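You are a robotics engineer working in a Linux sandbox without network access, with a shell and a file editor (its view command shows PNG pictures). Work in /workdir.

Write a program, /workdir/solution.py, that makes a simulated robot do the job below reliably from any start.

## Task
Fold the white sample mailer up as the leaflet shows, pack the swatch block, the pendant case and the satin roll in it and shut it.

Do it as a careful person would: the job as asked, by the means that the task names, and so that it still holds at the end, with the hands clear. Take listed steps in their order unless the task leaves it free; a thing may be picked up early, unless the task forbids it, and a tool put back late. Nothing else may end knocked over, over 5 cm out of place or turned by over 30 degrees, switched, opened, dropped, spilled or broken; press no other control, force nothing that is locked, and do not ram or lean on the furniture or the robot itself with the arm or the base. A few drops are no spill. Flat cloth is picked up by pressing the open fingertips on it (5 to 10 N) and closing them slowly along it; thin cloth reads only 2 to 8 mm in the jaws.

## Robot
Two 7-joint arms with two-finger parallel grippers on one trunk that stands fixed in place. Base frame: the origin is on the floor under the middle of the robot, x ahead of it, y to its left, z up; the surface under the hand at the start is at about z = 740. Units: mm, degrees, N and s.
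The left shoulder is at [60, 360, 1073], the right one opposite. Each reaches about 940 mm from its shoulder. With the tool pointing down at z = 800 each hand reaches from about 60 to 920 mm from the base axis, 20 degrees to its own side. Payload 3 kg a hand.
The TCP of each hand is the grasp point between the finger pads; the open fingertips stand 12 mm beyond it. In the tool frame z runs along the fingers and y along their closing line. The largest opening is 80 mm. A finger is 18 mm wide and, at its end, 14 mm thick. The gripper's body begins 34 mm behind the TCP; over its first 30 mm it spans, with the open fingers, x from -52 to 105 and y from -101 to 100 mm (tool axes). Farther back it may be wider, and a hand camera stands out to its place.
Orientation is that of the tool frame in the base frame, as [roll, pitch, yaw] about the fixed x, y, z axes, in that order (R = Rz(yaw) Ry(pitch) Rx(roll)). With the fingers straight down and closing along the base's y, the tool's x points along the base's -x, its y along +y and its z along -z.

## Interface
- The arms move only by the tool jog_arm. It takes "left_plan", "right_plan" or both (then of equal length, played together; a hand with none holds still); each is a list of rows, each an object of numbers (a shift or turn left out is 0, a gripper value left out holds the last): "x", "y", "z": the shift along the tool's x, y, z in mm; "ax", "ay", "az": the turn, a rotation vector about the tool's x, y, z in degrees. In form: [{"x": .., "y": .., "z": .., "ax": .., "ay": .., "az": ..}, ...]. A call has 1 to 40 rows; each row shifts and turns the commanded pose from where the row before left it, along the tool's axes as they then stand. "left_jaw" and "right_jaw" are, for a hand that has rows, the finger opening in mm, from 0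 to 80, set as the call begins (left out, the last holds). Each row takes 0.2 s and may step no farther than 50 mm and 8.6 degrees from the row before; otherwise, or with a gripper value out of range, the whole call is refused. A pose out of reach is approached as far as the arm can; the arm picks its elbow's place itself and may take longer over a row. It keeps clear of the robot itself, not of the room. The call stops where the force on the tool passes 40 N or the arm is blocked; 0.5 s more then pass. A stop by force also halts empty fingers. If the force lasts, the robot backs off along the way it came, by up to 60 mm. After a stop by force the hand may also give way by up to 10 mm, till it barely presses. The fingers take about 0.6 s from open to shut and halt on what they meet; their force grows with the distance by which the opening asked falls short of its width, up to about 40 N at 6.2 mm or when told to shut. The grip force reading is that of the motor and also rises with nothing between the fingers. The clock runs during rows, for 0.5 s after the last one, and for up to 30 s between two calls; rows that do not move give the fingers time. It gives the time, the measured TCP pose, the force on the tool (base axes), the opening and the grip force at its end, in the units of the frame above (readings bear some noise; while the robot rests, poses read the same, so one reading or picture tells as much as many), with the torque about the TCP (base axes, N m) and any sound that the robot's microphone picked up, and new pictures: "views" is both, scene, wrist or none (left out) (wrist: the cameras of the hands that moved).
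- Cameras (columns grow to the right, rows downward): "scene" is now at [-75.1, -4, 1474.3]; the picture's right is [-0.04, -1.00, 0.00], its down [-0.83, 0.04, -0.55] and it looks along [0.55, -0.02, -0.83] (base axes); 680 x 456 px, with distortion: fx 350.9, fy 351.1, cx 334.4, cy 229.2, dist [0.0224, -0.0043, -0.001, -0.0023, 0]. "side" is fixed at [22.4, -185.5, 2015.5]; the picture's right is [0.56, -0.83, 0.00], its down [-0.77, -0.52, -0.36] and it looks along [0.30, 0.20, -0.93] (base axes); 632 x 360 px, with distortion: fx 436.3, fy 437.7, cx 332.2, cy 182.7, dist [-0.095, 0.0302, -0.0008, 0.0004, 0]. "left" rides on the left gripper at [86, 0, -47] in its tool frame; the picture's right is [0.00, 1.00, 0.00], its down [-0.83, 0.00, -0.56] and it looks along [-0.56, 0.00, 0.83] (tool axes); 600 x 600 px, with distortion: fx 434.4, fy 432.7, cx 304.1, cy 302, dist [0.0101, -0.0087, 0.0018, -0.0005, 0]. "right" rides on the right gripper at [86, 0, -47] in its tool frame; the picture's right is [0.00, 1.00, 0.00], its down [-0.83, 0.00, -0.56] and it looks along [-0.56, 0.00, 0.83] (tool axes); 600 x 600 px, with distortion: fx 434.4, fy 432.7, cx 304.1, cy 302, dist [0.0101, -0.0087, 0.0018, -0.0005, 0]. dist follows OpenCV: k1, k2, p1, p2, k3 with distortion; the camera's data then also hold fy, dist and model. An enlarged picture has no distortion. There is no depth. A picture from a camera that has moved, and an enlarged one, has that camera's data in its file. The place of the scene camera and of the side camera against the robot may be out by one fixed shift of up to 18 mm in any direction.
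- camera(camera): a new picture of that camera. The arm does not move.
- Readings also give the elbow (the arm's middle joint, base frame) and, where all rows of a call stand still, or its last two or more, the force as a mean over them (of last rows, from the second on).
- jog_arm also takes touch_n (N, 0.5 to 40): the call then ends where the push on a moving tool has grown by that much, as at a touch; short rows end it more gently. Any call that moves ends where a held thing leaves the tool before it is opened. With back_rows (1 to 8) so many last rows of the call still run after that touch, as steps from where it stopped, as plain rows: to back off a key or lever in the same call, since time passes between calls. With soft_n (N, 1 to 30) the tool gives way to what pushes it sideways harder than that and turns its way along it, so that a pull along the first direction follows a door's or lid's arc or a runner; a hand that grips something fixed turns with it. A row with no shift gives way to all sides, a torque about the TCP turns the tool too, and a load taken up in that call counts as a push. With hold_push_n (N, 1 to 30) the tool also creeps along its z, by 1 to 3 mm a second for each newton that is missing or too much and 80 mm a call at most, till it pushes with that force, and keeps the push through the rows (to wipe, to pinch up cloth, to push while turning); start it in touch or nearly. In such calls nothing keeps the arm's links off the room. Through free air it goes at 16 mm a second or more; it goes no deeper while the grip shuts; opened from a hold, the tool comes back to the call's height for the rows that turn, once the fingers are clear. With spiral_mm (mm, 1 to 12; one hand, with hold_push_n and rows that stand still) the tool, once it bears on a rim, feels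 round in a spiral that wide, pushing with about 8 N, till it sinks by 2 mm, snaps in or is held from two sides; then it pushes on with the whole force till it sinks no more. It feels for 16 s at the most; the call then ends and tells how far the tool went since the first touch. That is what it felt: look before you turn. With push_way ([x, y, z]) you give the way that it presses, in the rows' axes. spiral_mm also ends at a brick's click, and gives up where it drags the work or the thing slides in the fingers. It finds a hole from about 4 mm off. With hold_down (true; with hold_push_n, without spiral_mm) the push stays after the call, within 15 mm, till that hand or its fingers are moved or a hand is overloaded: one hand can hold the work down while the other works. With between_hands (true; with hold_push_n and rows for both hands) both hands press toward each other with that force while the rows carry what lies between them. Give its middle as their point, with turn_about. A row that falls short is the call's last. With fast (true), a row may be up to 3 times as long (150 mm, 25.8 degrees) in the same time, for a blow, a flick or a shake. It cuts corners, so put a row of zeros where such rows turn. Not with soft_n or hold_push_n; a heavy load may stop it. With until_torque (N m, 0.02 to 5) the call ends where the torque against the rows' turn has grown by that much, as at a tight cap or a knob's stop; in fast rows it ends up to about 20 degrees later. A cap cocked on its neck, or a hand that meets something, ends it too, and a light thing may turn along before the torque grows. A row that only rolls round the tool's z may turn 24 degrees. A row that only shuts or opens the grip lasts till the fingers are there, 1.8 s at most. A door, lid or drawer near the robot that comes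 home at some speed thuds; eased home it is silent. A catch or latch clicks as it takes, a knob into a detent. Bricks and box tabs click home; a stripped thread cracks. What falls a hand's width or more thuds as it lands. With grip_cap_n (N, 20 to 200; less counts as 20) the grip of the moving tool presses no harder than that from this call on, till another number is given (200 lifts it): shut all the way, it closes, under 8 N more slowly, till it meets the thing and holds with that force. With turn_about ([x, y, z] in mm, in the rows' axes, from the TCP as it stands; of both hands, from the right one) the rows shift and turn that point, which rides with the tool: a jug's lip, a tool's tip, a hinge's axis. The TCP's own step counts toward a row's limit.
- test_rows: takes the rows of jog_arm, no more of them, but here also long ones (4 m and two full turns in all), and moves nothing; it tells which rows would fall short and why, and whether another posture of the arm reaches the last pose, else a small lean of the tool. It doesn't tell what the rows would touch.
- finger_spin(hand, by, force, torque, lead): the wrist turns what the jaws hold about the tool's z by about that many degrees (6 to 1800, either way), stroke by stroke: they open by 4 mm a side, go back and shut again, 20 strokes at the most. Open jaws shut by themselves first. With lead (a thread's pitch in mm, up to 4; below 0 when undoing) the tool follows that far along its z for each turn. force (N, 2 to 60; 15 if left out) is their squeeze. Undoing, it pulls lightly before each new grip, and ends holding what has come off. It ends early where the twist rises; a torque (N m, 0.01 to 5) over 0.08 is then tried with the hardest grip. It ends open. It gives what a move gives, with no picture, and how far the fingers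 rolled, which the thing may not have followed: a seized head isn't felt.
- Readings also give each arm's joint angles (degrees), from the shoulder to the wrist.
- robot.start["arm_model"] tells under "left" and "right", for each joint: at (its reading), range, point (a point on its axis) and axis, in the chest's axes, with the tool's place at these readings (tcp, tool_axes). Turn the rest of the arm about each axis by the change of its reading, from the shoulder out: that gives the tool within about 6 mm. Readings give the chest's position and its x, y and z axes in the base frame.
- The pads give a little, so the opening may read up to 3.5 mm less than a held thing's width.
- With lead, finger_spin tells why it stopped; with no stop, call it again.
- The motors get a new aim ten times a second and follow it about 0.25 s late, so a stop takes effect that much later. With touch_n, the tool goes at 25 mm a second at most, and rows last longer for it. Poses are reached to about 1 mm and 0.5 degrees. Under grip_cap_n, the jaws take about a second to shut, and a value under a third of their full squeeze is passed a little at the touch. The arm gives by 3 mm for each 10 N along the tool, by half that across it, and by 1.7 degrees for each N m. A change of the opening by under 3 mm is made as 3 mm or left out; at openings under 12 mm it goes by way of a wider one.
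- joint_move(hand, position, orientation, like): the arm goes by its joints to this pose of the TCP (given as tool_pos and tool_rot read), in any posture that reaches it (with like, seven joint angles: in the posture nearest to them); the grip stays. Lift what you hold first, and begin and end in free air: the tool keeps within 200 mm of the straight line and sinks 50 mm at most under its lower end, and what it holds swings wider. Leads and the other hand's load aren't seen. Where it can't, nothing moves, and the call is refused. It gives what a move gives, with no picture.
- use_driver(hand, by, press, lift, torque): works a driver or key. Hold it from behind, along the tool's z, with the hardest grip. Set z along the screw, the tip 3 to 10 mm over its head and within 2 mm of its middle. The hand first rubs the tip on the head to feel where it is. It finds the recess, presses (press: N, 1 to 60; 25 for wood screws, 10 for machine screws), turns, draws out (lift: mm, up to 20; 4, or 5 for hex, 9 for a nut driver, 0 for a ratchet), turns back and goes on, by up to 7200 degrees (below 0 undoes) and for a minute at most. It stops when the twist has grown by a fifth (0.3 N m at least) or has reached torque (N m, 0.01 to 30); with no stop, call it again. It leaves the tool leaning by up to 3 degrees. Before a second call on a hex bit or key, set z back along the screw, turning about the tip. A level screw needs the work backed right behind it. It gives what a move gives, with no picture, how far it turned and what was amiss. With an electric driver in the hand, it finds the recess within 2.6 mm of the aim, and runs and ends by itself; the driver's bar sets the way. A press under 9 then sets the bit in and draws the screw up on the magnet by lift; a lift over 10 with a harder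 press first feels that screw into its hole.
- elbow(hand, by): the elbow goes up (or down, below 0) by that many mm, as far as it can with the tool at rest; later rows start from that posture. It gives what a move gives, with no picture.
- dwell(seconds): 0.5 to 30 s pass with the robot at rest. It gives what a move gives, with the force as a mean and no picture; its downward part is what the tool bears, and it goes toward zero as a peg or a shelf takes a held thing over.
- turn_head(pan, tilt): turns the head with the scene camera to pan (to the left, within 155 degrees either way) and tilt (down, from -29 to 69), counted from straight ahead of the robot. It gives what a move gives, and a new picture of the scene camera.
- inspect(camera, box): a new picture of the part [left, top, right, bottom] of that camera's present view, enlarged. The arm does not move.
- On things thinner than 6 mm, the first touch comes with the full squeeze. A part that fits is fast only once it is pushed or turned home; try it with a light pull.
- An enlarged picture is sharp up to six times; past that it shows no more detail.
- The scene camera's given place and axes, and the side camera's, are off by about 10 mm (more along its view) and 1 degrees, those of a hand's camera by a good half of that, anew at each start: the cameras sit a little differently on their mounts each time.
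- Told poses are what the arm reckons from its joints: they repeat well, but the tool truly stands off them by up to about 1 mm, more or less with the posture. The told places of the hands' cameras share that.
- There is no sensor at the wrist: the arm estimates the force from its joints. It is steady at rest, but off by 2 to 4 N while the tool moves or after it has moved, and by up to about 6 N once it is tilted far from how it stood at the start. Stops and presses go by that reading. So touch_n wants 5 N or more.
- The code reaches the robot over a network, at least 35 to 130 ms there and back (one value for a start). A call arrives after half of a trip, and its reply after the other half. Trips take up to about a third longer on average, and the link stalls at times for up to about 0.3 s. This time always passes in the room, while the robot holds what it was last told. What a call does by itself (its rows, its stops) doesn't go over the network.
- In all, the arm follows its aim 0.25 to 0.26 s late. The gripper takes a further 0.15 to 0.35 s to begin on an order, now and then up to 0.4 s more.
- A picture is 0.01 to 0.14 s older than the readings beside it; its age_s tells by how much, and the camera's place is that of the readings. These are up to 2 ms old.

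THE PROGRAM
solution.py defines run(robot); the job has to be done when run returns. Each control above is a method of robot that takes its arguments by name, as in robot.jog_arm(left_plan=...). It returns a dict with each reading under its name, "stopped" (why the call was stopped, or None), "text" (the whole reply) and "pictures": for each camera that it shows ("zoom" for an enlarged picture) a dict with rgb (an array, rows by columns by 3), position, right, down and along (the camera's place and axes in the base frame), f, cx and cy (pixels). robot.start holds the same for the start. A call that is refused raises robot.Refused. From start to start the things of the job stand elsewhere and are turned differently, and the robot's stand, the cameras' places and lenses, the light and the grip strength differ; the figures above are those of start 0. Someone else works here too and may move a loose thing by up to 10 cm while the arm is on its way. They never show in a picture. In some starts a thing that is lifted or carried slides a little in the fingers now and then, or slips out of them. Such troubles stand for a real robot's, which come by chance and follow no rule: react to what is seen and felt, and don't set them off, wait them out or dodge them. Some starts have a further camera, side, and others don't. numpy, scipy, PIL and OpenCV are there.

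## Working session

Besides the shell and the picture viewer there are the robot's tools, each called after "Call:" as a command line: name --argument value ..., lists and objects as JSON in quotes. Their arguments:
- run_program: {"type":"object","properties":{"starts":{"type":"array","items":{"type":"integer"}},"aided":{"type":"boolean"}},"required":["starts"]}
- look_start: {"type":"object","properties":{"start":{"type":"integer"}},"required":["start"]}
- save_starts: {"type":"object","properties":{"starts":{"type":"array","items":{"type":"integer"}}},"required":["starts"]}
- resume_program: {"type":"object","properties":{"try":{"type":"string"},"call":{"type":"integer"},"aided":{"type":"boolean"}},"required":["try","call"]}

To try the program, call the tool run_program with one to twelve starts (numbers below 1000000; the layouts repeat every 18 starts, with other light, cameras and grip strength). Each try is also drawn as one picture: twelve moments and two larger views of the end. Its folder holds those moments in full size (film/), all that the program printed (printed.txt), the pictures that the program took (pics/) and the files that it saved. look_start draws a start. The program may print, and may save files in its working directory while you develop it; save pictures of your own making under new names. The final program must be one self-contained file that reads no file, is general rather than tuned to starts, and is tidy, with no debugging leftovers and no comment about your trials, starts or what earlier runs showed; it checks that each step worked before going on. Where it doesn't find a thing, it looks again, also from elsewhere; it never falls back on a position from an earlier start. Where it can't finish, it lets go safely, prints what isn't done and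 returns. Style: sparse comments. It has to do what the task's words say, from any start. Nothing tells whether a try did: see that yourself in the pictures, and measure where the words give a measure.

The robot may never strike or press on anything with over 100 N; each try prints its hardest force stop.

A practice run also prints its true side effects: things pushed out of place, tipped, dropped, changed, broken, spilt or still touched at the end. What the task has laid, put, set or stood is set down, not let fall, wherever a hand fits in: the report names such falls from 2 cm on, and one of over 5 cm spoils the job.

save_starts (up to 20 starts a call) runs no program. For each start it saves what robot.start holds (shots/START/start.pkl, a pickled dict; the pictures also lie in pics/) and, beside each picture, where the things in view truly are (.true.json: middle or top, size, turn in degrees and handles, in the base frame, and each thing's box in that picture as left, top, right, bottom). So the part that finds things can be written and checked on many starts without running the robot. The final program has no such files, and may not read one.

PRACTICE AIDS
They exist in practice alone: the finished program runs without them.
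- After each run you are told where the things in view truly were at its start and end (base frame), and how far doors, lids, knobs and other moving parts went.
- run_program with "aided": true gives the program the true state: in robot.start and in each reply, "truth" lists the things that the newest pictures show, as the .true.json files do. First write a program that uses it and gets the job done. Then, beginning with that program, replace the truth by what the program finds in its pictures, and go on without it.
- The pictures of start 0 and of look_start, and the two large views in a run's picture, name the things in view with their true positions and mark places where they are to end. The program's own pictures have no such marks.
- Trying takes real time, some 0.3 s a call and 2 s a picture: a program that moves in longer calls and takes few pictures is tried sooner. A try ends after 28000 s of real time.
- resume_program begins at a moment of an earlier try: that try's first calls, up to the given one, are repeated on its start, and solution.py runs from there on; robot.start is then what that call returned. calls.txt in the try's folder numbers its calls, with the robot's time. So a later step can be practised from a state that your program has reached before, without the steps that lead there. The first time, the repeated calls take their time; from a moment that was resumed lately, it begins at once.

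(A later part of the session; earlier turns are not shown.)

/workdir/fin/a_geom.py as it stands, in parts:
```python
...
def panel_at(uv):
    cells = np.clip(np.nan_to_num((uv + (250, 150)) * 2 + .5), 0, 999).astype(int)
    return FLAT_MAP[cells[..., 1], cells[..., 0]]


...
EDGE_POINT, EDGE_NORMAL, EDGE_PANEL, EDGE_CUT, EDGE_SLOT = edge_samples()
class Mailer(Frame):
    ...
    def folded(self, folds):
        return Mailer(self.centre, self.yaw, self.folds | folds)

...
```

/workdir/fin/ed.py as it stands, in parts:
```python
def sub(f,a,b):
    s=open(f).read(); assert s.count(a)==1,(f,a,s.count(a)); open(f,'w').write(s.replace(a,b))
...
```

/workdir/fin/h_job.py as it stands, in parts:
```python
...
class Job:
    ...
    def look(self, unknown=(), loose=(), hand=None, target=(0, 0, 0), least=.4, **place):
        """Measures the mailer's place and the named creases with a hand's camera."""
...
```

```bash
cd /workdir/fin; cat h_job.py
```

```text
# ---------------------------------------------------------------- the job

class Job:
    def __init__(self, robot):
        self.rig = Rig(robot)
        self.left, self.right = self.rig.hands
        self.box, self.spots, self.carton, self.depth, self.place = None, {}, None, None, None

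    def steps(self):
        return [('find the blank and the samples', self.survey),
                ('fold the front wall up', self.raise_front),
                ('fold the back wall up', self.raise_back),
                ('fold the ears in and lock the right side', self.lock_right),
                ('lock the left side', self.lock_left),
                ('pack the samples', self.pack_all),
                ('fold the wings of the lid', self.bend_wings),
                ('shut the lid', self.shut)]

    def attempt(self, action):
        try:
            action()
            self.rig.park()
        except Trouble as trouble:
            print('Backing out:', trouble)
            self.back_out()

    def persist(self, action, check):
        """Repeats the action till the check after it is passed."""
        for _ in range(3):
            self.attempt(action)
            passed = check()
            self.rig.park()
            if passed:
                return
        raise Trouble('it did not work in several tries')

    def back_out(self):
        """Lets go of whatever the hands hold or press, and draws them out."""
        for hand in self.rig.hands:
            try:
                hand.aim = hand.pose
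                if hand.aim[0][2] < SAFE - 50:
                    if hand.asked_gap + 1 < hand.gap < 64:
                        hand.jaws(hand.gap + 16)
                    hand.slide(-40 * hand.aim[1][:, 2], 4)
            except Trouble as trouble:
                print('While letting go:', trouble)
        for hand in sorted(self.rig.hands, key=lambda hand: -hand.aim[0][2]) * 2:
            try:
                hand.park()
            except Trouble as trouble:
                print('While parking:', trouble)

    # Looking

    def assume(self, names, angle):
        self.box = self.box.folded(dict.fromkeys(names, angle))

    def look(self, unknown=(), loose=(), hand=None, target=(0, 0, 0), least=.4, **place):
        """Measures the mailer's place and the named creases with a hand's camera."""
        hand, unknown = hand or self.left, dict(unknown)
        for swing in (0, 0, 20, -20):
            try:
                view = hand.view_from(self.box, target, swing=swing, **place)
            except Trouble:
                place = {}
                continue
            box, fit = fit_mailer(view, self.box, unknown, loose)
            if fit < .6:
                box, fit = max((box, fit), fit_mailer(view, self.box, unknown, loose, 130, 32), key=lambda f: f[1])
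            if fit > least:
                shift, self.box = math.dist(box.centre, self.box.centre), box
                if shift < 50:
                    return view
        raise Trouble('the mailer cannot be made out')

    def look_at_side(self, hand, unknown=(), loose=()):
        return self.look(unknown, loose, hand, (60 * hand.side, 0, 0), bearing=90 - 90 * hand.side, tilt=25, distance=380)

    def confirm(self):
        """Checks with the head camera that the mailer has not been moved since the last look."""
        view = self.rig.view('scene')
        box = search_mailer(view, self.box, 110, 5, range(-20, 21, 5))
        there, here = (support(view, place, window=3)[0] for place in (box, self.box))
        if math.dist(box.centre, self.box.centre) > 12 and there > 1.2 * here:
            raise Trouble('the mailer has been moved')

    def survey(self):
        self.rig.park()
        pan, tilt = self.rig.now['head pan, tilt']
        for turned in (0, 15, -15):
            if turned:
                self.rig.call('turn_head', pan=pan + turned, tilt=tilt)
            view = self.rig.view('scene')
            rough = search_mailer(view, Mailer((450, 130), -90), 260, 12, range(-180, 180, 5))
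            blank, fit = fit_mailer(view, rough, {})
            if fit > .22 and self.calibrate(blank):
                break
        else:
            raise Trouble('the blank is not to be seen')
        self.carton = carton_bounds(self.rig.view('scene'))
        for sample in SAMPLES:
            self.find(sample)
        x = self.box.centre[0]
        self.depth = np.clip(460, x - 15, x + 105)

    def calibrate(self, blank):
        """The flat blank, seen from several sides, tells how each camera sits."""
        views, self.rig.corrections = [], {}
        for hand, places in ((self.right, ((0, 20, 25), (70, 20, -25))), (self.left, ((-80, 15, -25), (80, 15, 25)))):
            for offset, tilt, swing in places:
                bearing = blank.bearing(hand.arm.shoulder) + offset
                view = hand.view_from(blank, (0, 80, 0), bearing, tilt, swing=swing)
                if not views:
                    blank = fit_mailer(view, blank, {}, reach=80)[0]
                views.append((hand.name, view))
            hand.park()
        blank, corrections = calibrate(views, blank)
        scene = self.rig.view('scene')
        seen = fit_mailer(scene, blank, {}, reach=80)[0]
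        if min(quality(view, blank) for _, view in views) < .6:
            return False
        self.box, self.rig.corrections = blank, corrections | {'scene': align(scene, seen, blank)}
        return True

    def find(self, sample):
        """Finds a sample roughly: with the head camera, or else from above with a hand's."""
        self.rig.park()
        spot = spot_by_colour(self.rig.view('scene'), sample, TABLE + 24)
        for hand, x, y in ((self.right, 450, -230), (self.left, 450, 200), (self.right, 620, -100), (self.right, 300, -100)):
            if spot is None:
                spot = spot_by_colour(hand.view_from(Frame((x, y), 0), (0, 0, 0)), sample, TABLE + 24)
                hand.park()
        if spot is None:
            raise Trouble(f'the {sample.name} is not to be seen')
        self.spots[sample] = spot

    # Folding

    def station(self, width, reach, most_turn, room):
        """A y and yaw for the mailer: in the right arm's reach, beside the samples, with room (u, v) to the carton."""
        def cost(place):
            u, v, _ = Frame((self.depth, place[0]), place[1]).local(self.carton).T
            return 20 * max(0, np.minimum(room[0] - u, room[1] - v).max()) + place[0] - 4 * place[1]

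        x, y, _ = self.right.arm.shoulder
        farthest = y + math.sqrt(reach ** 2 - (self.depth - x) ** 2)
        nearest = min(farthest, max(200, *[spot.centre[1] + 75 + width for spot in self.spots.values()]))
        return min(((y, yaw) for y in np.linspace(nearest, farthest, 12) for yaw in range(-90, -91 - most_turn, -5)),
                   key=cost)

    def carry(self, y, yaw, unknown=(), loose=(), target=(0, 0, 0)):
        """Moves the mailer by its front wall to where both hands can do the next step."""
        goal = Frame((self.depth, y), yaw)

        def action():
            hand, start = self.right, self.box
            slant = np.clip((90 - start.folds['front']) / 13, 0, 1)
            handle, R = vec(30, -71.5 - 5.5 * slant, 0), down(0, 0, -6 * slant)
            begin, end = start.point(handle), goal.point(handle)
            # While it lies flat, the blank is first drawn away from the samples, to have room to turn.
            clear = vec(begin[0] + 10, max(begin[1] + 70, end[1] + 60), TABLE) if start.folds['back'] < 30 else begin
            way = [Frame(clear + t * (end - clear), start.yaw + t * wrap(yaw - start.yaw)).pose((0, 0, 33.5), R)
                   for t in np.linspace(0, 1, 13)]
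            grip = start.pose(handle + (0, 0, 32), R)
            hand.jaws(50)
            hand.travel(raised(grip, 66), way[::6])
            hand.go(raised(grip, 30))
            if hand.go(grip, step=5, touch_n=10) or not 1.5 < hand.jaws(0, cap=20) < 5:
                raise Trouble('the front wall is not between the fingers')
            try:
                hand.go(*way, raised(way[-1], -1.5), step=15, twist=3, carrying=True)
            finally:
                spin = hand.pose[1] @ grip[1].T
                self.box = start.moved(hand.pose[0] + spin @ (start.centre - grip[0]),
                                       start.yaw + math.degrees(math.atan2(spin[1, 0], spin[0, 0])))
            hand.jaws(30)
            hand.lift(56, step=30)

        def arrived():
            return math.dist(self.box.centre, goal.centre) < 30 and abs(wrap(self.box.yaw - yaw)) < 6

        def check():
            self.look(unknown, loose, target=target)
            return arrived()

        if not arrived():
            self.persist(action, check)

    def raise_front(self):
        def action():
            pin_for_front(self.left, self.right, self.box)
            self.confirm()
            fold_front(self.left, self.right, self.box)
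            self.assume(['front'], 77)

        def check():
            self.look({'front': (0, 110)}, target=(0, 80, 0))
            return self.box.folds['front'] > 65

        self.persist(action, check)

    def raise_back(self):
        def action():
            pin_for_back(self.right, self.box)
            self.confirm()
            fold_back(self.left, self.right, self.box)
            self.assume(['back'], 66)

        def check():
            self.look({'back': (0, 100), 'lid': (-20, 25)}, ['front', 'tuck'])
            return self.box.folds['back'] > 56

        self.carry(np.clip(self.box.centre[1] + 5, 100, 260), -15, loose=['front'], target=(0, 80, 0))
        self.persist(action, check)

    def tuck_ears(self, hand, unknown, loose):
        back, front = EARS[hand.name]
        for _ in range(3):
            todo = [path(hand.side, self.box) for ear, path in ((back, back_ear_path), (front, front_ear_path))
                    if self.box.folds[ear] < 79]
            if not todo:
                return
            fold_ears(hand, todo)
            self.assume([back, front], 89)
            self.look_at_side(hand, unknown | {back: (0, 130), front: (0, 130)}, loose)
        raise Trouble(f'the {hand.name} ears do not stay in')

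    def lock(self, hand, prepare, let_go):
        """Rolls a side over, unless it stands already, and presses its two tabs home."""
        outer, clicks, seated = hand.name + ' outer', self.rig.clicks + 2, False

        def action():
            nonlocal seated
            standing = self.box.folds[outer] > 70
            if not standing:
                prepare()
            try:
                (straddle_side if standing else roll_side)(hand, self.box)
                self.assume(WALLS[hand.name] + EARS['left'] + EARS['right'] + ['front', 'back'], 89)
                self.assume(['lid'], -18)
                seat_side(hand, self.box, clicks)
                seated = True
            finally:
                release_side(hand)
                if not standing:
                    let_go()

        def check():
            if seated:
                self.look_at_side(hand, {'lid': (-45, 10)}, ['tuck'])
            else:
                unknown = {'back': (50, 92), 'front': (55, 92), 'lid': (-45, 10), outer: (0, 92)}
                view = self.look_at_side(hand, unknown, ['tuck'])
                self.box = fit_side(view, self.box, hand.name)
            return seated

        self.persist(action, check)

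    def lock_right(self):
        left, right = self.rig.hands

        def prepare():
            flat = self.box.folds['right outer'] < 20
            if flat:
                pin_side(right, self.box)
            self.look_at_side(left, dict.fromkeys(EARS['left'], (0, 130)), ['back', 'front', 'lid', 'tuck'])
            if flat and math.dist(right.tip(self.box), (135, 0, 3)) > 20:
                raise Trouble('the mailer has been moved')
            self.tuck_ears(left, {'front': (55, 90), 'back': (40, 90)}, ['lid', 'tuck'])
            pin_ears(left, self.box)
            if flat:
                unpin_side(right, self.box)
            self.box = self.box.folded({'front': 90, 'back': 90, 'lid': -33} | dict.fromkeys(EARS['left'], 102))
            ears = dict.fromkeys(EARS['right'] if flat else (), (0, 130))
            self.look_at_side(right, {'front': (55, 92), 'back': (50, 92), 'lid': (-45, 10)} | ears, ['tuck'])
            if min(self.box.folds['front'], self.box.folds['back']) < 80:
                raise Trouble('an ear has slipped from under the fingers')
            self.assume(['front', 'back'], 90)
            self.tuck_ears(right, {}, ['lid', 'tuck'])

        self.carry(*self.station(275, 800, 10, (355, 215)), {'back': (45, 80)}, ['front', 'lid', 'tuck'])
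        self.lock(right, prepare, lambda: unpin_ears(left, self.box))

    def lock_left(self):
        left, right = self.rig.hands

        def prepare():
            clamp_side(right, self.box)
            ears = EARS['left'] if self.box.folds['left outer'] < 20 else ()
            self.look_at_side(left, dict.fromkeys(ears, (0, 130)), ['lid', 'tuck'])
            self.tuck_ears(left, {}, ['lid', 'tuck'])

        self.lock(left, prepare, lambda: release_side(right))

    # Packing

    def keep_station(self):
        self.carry(*self.place, {'lid': (-45, 20)}, ['tuck'])

    def room(self, grip):
        """How near the open hand comes to anything else. The carton's bounds are only rough."""
        grasp = grip.on(self.spots[grip.sample])
        around = [other.top_at(spot) for other, spot in self.spots.items() if other is not grip.sample]
        around = np.vstack([self.box.place(EDGE_PANEL, EDGE_POINT), *around])
        return min(clearance(grasp, grip.gap, around), clearance(grasp, grip.gap, self.carton) / 4, 8)

    def plan_grip(self, sample):
        """The plainest grip that reaches the sample and its berth, with room for the fingers."""
        def cost(grip):
            awkward = (abs(wrap(grip.heading - self.box.yaw + 90)) + 150 * (grip.hand is self.left) + 4 * grip.lean
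                       + 8 * abs(grip.shift) + 12 * abs(grip.aside) + 240 * (grip.gap < sample.width + 16))
            return awkward - 250 * math.sqrt(self.room(grip))

        spot = self.spots[sample]
        headings = (spot.yaw if sample.symmetry else self.box.yaw) + np.arange(0, 360, sample.symmetry or 30)
        grips = [min((Grip(sample, hand, heading, *hold, *opening) for opening in OPENINGS), key=cost)
                 for hand in self.rig.hands for heading in headings for hold in sample.holds]
        for grip in sorted(grips, key=cost):
            if grip.hand.reaches(grip.on(spot, 160), grip.on(spot, 80), grip.on(spot), *grip.way(spot, self.box)):
                return grip
        raise Trouble(f'the {sample.name} is out of reach')

    def sight(self, view):
        """Notes where the samples in view lie, and tells which these are."""
        rough = {sample: spot_by_colour(view, sample, TABLE + 24) for sample in SAMPLES}
        seen = {sample: spot_by_marking(view, sample, spot) for sample, spot in rough.items() if spot}
        self.spots |= seen
        return list(seen)

    def approach(self, sample):
        """Hovers over the sample till two looks agree on where it lies and on the room round it."""
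        self.find(sample)
        for _ in range(4):
            grip, spot = self.plan_grip(sample), self.spots[sample]
            hand, room = grip.hand, self.room(grip)
            self.rig.hands[hand is self.left].park()
            hand.jaws(80)
            hand.travel(grip.on(spot, 160), [grip.on(spot), *grip.way(spot, self.box)])
            for back, tolerance in ((100, 40), (None, 8)):
                if sample not in self.sight(self.rig.view(hand.name)):
                    self.find(sample)
                    break
                before, spot = spot, self.spots[sample]
                if math.dist(spot.centre, before.centre) > tolerance or self.room(grip) < min(room, 6) - 2:
                    break
                if back is None:
                    return grip, spot
                hand.go(grip.on(spot, back), step=45)
        raise Trouble(f'the {sample.name} cannot be made out')

    def pack(self, sample):
        grip, spot = self.approach(sample)
        pick(grip, spot)
        way = grip.way(spot, self.box)
        try:
            grip.hand.go(*way[:-4], carrying=True)
            self.confirm()
            grip.hand.go(*way[-4:], carrying=True)
            set_down(grip, self.box)
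        except Trouble:
            put_back(grip, spot, way)
            raise

    def unpacked(self):
        """The samples that are not yet packed, and with them those that may be in their way."""
        seen = self.sight(self.look({'lid': (-45, 10)}, ['tuck']))
        self.rig.park()
        packed = [sample for sample in seen if lies_packed(sample, self.spots[sample], self.box)]
        if len(packed) < len(SAMPLES):
            packed = [sample for sample in packed
                      if math.dist(self.box.local(self.spots[sample].centre)[:2], sample.berth) < 13]
        return [sample for sample in SAMPLES if sample not in packed]

    def pack_all(self):
        """Takes the samples in their order, but leaves one for later after two tries."""
        self.place = self.station(180, 722, 30, (460, 215))
        tries, todo = dict.fromkeys(SAMPLES, 0), SAMPLES
        while todo:
            sample = min(todo, key=lambda sample: tries[sample] // 2)
            if tries[sample] == 4:
                raise Trouble(f'the {sample.name} cannot be packed')
            tries[sample] += 1
            self.keep_station()
            self.attempt(lambda: self.pack(sample))
            todo = self.unpacked()

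    # Shutting

    def bend_wings(self):
        def action():
            self.keep_station()
            for hand, holder in (self.rig.hands, self.rig.hands[::-1]):
                wing = hand.name + ' wing'
                if self.box.folds[wing] <= 84:
                    way_out = hold_lid(holder, self.box)
                    fold_wing(hand, self.box)
                    self.assume([wing], 95)
                    holder.jaws(40)
                    holder.go(way_out)

        def check():
            self.look({'lid': (-45, 20)} | dict.fromkeys(WINGS, (0, 130)), ['tuck'])
            return min(self.box.folds[wing] for wing in WINGS) > 84

        self.persist(action, check)

    def shut(self):
        def action():
            if lid_lean(self.box) < 10:
                self.keep_station()
            pin_box(self.right, self.box)
            if self.box.folds['tuck'] < 18:
                bend_tuck(self.left, self.box)
                self.box = self.box.folded({'lid': 90 - self.box.folds['back'], 'tuck': 27})
            shut_lid(self.left, self.box)
            unpin_box(self.right, self.box)
            self.assume(['lid', 'tuck'], 90)

        def check():
            view = self.look({'lid': (-30, 90), 'tuck': (0, 100)}, least=.5, bearing=180, tilt=45, distance=380)
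            # An open box has the same rim as a shut one, but its samples show.
            if any(math.dist(self.spots[sample].centre, self.box.centre) < 110 for sample in self.sight(view)):
                self.box = self.box.folded({'lid': 10, 'tuck': 40})
                self.look({'lid': (-30, 75), 'tuck': (0, 100)}, bearing=210, tilt=30)
            return self.box.folds['lid'] > 84

        self.persist(action, check)


def run(robot):
    job = Job(robot)
    steps = job.steps()
    for index, (_, step) in enumerate(steps):
        try:
            step()
        except Trouble as trouble:
            job.back_out()
            print(f'Stopped: {trouble}. Not done: ' + '; '.join(name for name, _ in steps[index:]) + '.')
            return
    print('The mailer is folded, packed and shut.')
```

```bash
cd /workdir/fin; sed -n '150,158p;250,257p' c_see.py; cat sm; cat ed.py
```

```text
    normal = np.einsum('nij,nj->ni', R, EDGE_NORMAL[index])
    outward = unit(np.cross(np.cross(R[:, :, 2], normal), to_eye))
    outward *= np.sign(dot(outward, normal))[:, None]
    inner = mailer.first_hit(view.eye, points - 1.5 * outward, panel)
    outer = mailer.first_hit(view.eye, points + 3.5 * outward, panel)
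    against_table = np.isinf(outer) & ~EDGE_SLOT[index] & (panel_at(flat[:, :2] + 3.5 * EDGE_NORMAL[index, :2]) != panel)
    dark_cut = EDGE_CUT[index] & (dot(normal, to_eye) > .55) & (outer > 1.02)
    slot = EDGE_SLOT[index] & (outer > .995)
    keep = (np.abs(facing) > .12) & (inner > .995) & (against_table | dark_cut | slot)

def fit_side(view, mailer, side):
    """A side may lie flat, be half raised, have sprung open, be hooked over its ears or stand."""
    outer, roof, inner = WALLS[side]
    shapes = [mailer.folded({roof: a, inner: b}) for a, b in ((4, 2), (14, 10), (30, 25), (52, 52), (70, 108), (89, 90))]
    fits = [refine_mailer(view, scan_fold(view, shape, outer, (0, 92), range(len(NAMES)))[0], WALLS[side], (6, 4, 2.5))
            for shape in shapes]
    return max(fits, key=lambda fit: merit(view, fit))
#!/usr/bin/env python3
import sys,glob,re,os
for d in sorted(glob.glob(f'/workdir/runs/{sys.argv[1]}_*'),key=lambda d:int(d.split('start')[-1])):
    L=open(d+'/log.txt').read().split('\n'); step=''; out=[]; Q=[]
    for l in L:
        w=l.split(' ')
        if len(w)<2: continue
        if w[1]=='>': step=' '.join(w[2:4])
        if w[1]=='FIT' and w[2]!='scene' and step:
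            q=float(w[3][1:]); Q.append(q); m=re.search(r'err \[\s*(\S+)\s+(\S+)\s*\] (\S+)',l)
            e=[abs(float(x)) for x in m.groups()] if m else [0,0,0]
            bad=[f'{n} {a}/{b}' for n,a,b in re.findall(r'(\w+) (-?\d+)/(-?\d+)',l) if abs(int(a)-int(b))>(11 if n=='tuck' else 6)]
            if q<.6 or max(e[:2])>3 or e[2]>1.2 or bad: out.append(f'{w[0]} {step}: FIT q{q} err{e} {bad}')
        if w[1] in ('PRINT','REFUSED','BUMP','LEANT','SHORT') and 'is folded' not in l or w[1]=='STOP' and not (step.startswith('shut_lid') and 'held thing' in l): out.append(f'{w[0]} {step}: '+' '.join(w[1:])[:105].replace('stopped in ','').replace('the force on the tool passed its limit','F'))
    print(os.path.basename(d),'minq',min(Q or [0]),'lastq',Q[-1:] ,*[l for l in L if ' END ' in l])
    for o in out: print('    ',o)
def sub(f,a,b):
    s=open(f).read(); assert s.count(a)==1,(f,a,s.count(a)); open(f,'w').write(s.replace(a,b))
def cut(f,a,b,new):
    s=open(f).read(); i=s.index(a); j=s.index(b,i) if b else len(s); open(f,'w').write(s[:i]+new+s[j:])
```

```bash
cd /workdir/fin; cat > /tmp/e.py <<'E'
from ed import *
sub('c_see.py',"""    against_table = np.isinf(outer) & ~EDGE_SLOT[index] & (panel_at(flat[:, :2] + 3.5 * EDGE_NORMAL[index, :2]) != panel)
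""","""    beyond = panel_at(flat[:, :2] + 3.5 * EDGE_NORMAL[index, :2])
    against_table = np.isinf(outer) & ~EDGE_SLOT[index] & (beyond != panel)
""")
sub('c_see.py',"""    shapes = [mailer.folded({roof: a, inner: b}) for a, b in ((4, 2), (14, 10), (30, 25), (52, 52), (70, 108), (89, 90))]
""","""    angles = (4, 2), (14, 10), (30, 25), (52, 52), (70, 108), (89, 90)
    shapes = [mailer.folded({roof: a, inner: b}) for a, b in angles]
""")
sub('h_job.py',"""        return self.look(unknown, loose, hand, (60 * hand.side, 0, 0), bearing=90 - 90 * hand.side, tilt=25, distance=380)
""","""        target, bearing = (60 * hand.side, 0, 0), 90 - 90 * hand.side
        return self.look(unknown, loose, hand, target, bearing=bearing, tilt=25, distance=380)
""")
sub('h_job.py',"""        for hand, x, y in ((self.right, 450, -230), (self.left, 450, 200), (self.right, 620, -100), (self.right, 300, -100)):
""","""        left, right = self.rig.hands
        for hand, x, y in ((right, 450, -230), (left, 450, 200), (right, 620, -100), (right, 300, -100)):
""")
sub('h_job.py',"least=.5, bearing=180","least=.44, bearing=180")
E
PYTHONPATH=. python3 /tmp/e.py; ./mk; awk 'length>120 {print FILENAME": "FNR}' [a-h]_*.py
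```

```text
(no output)
```

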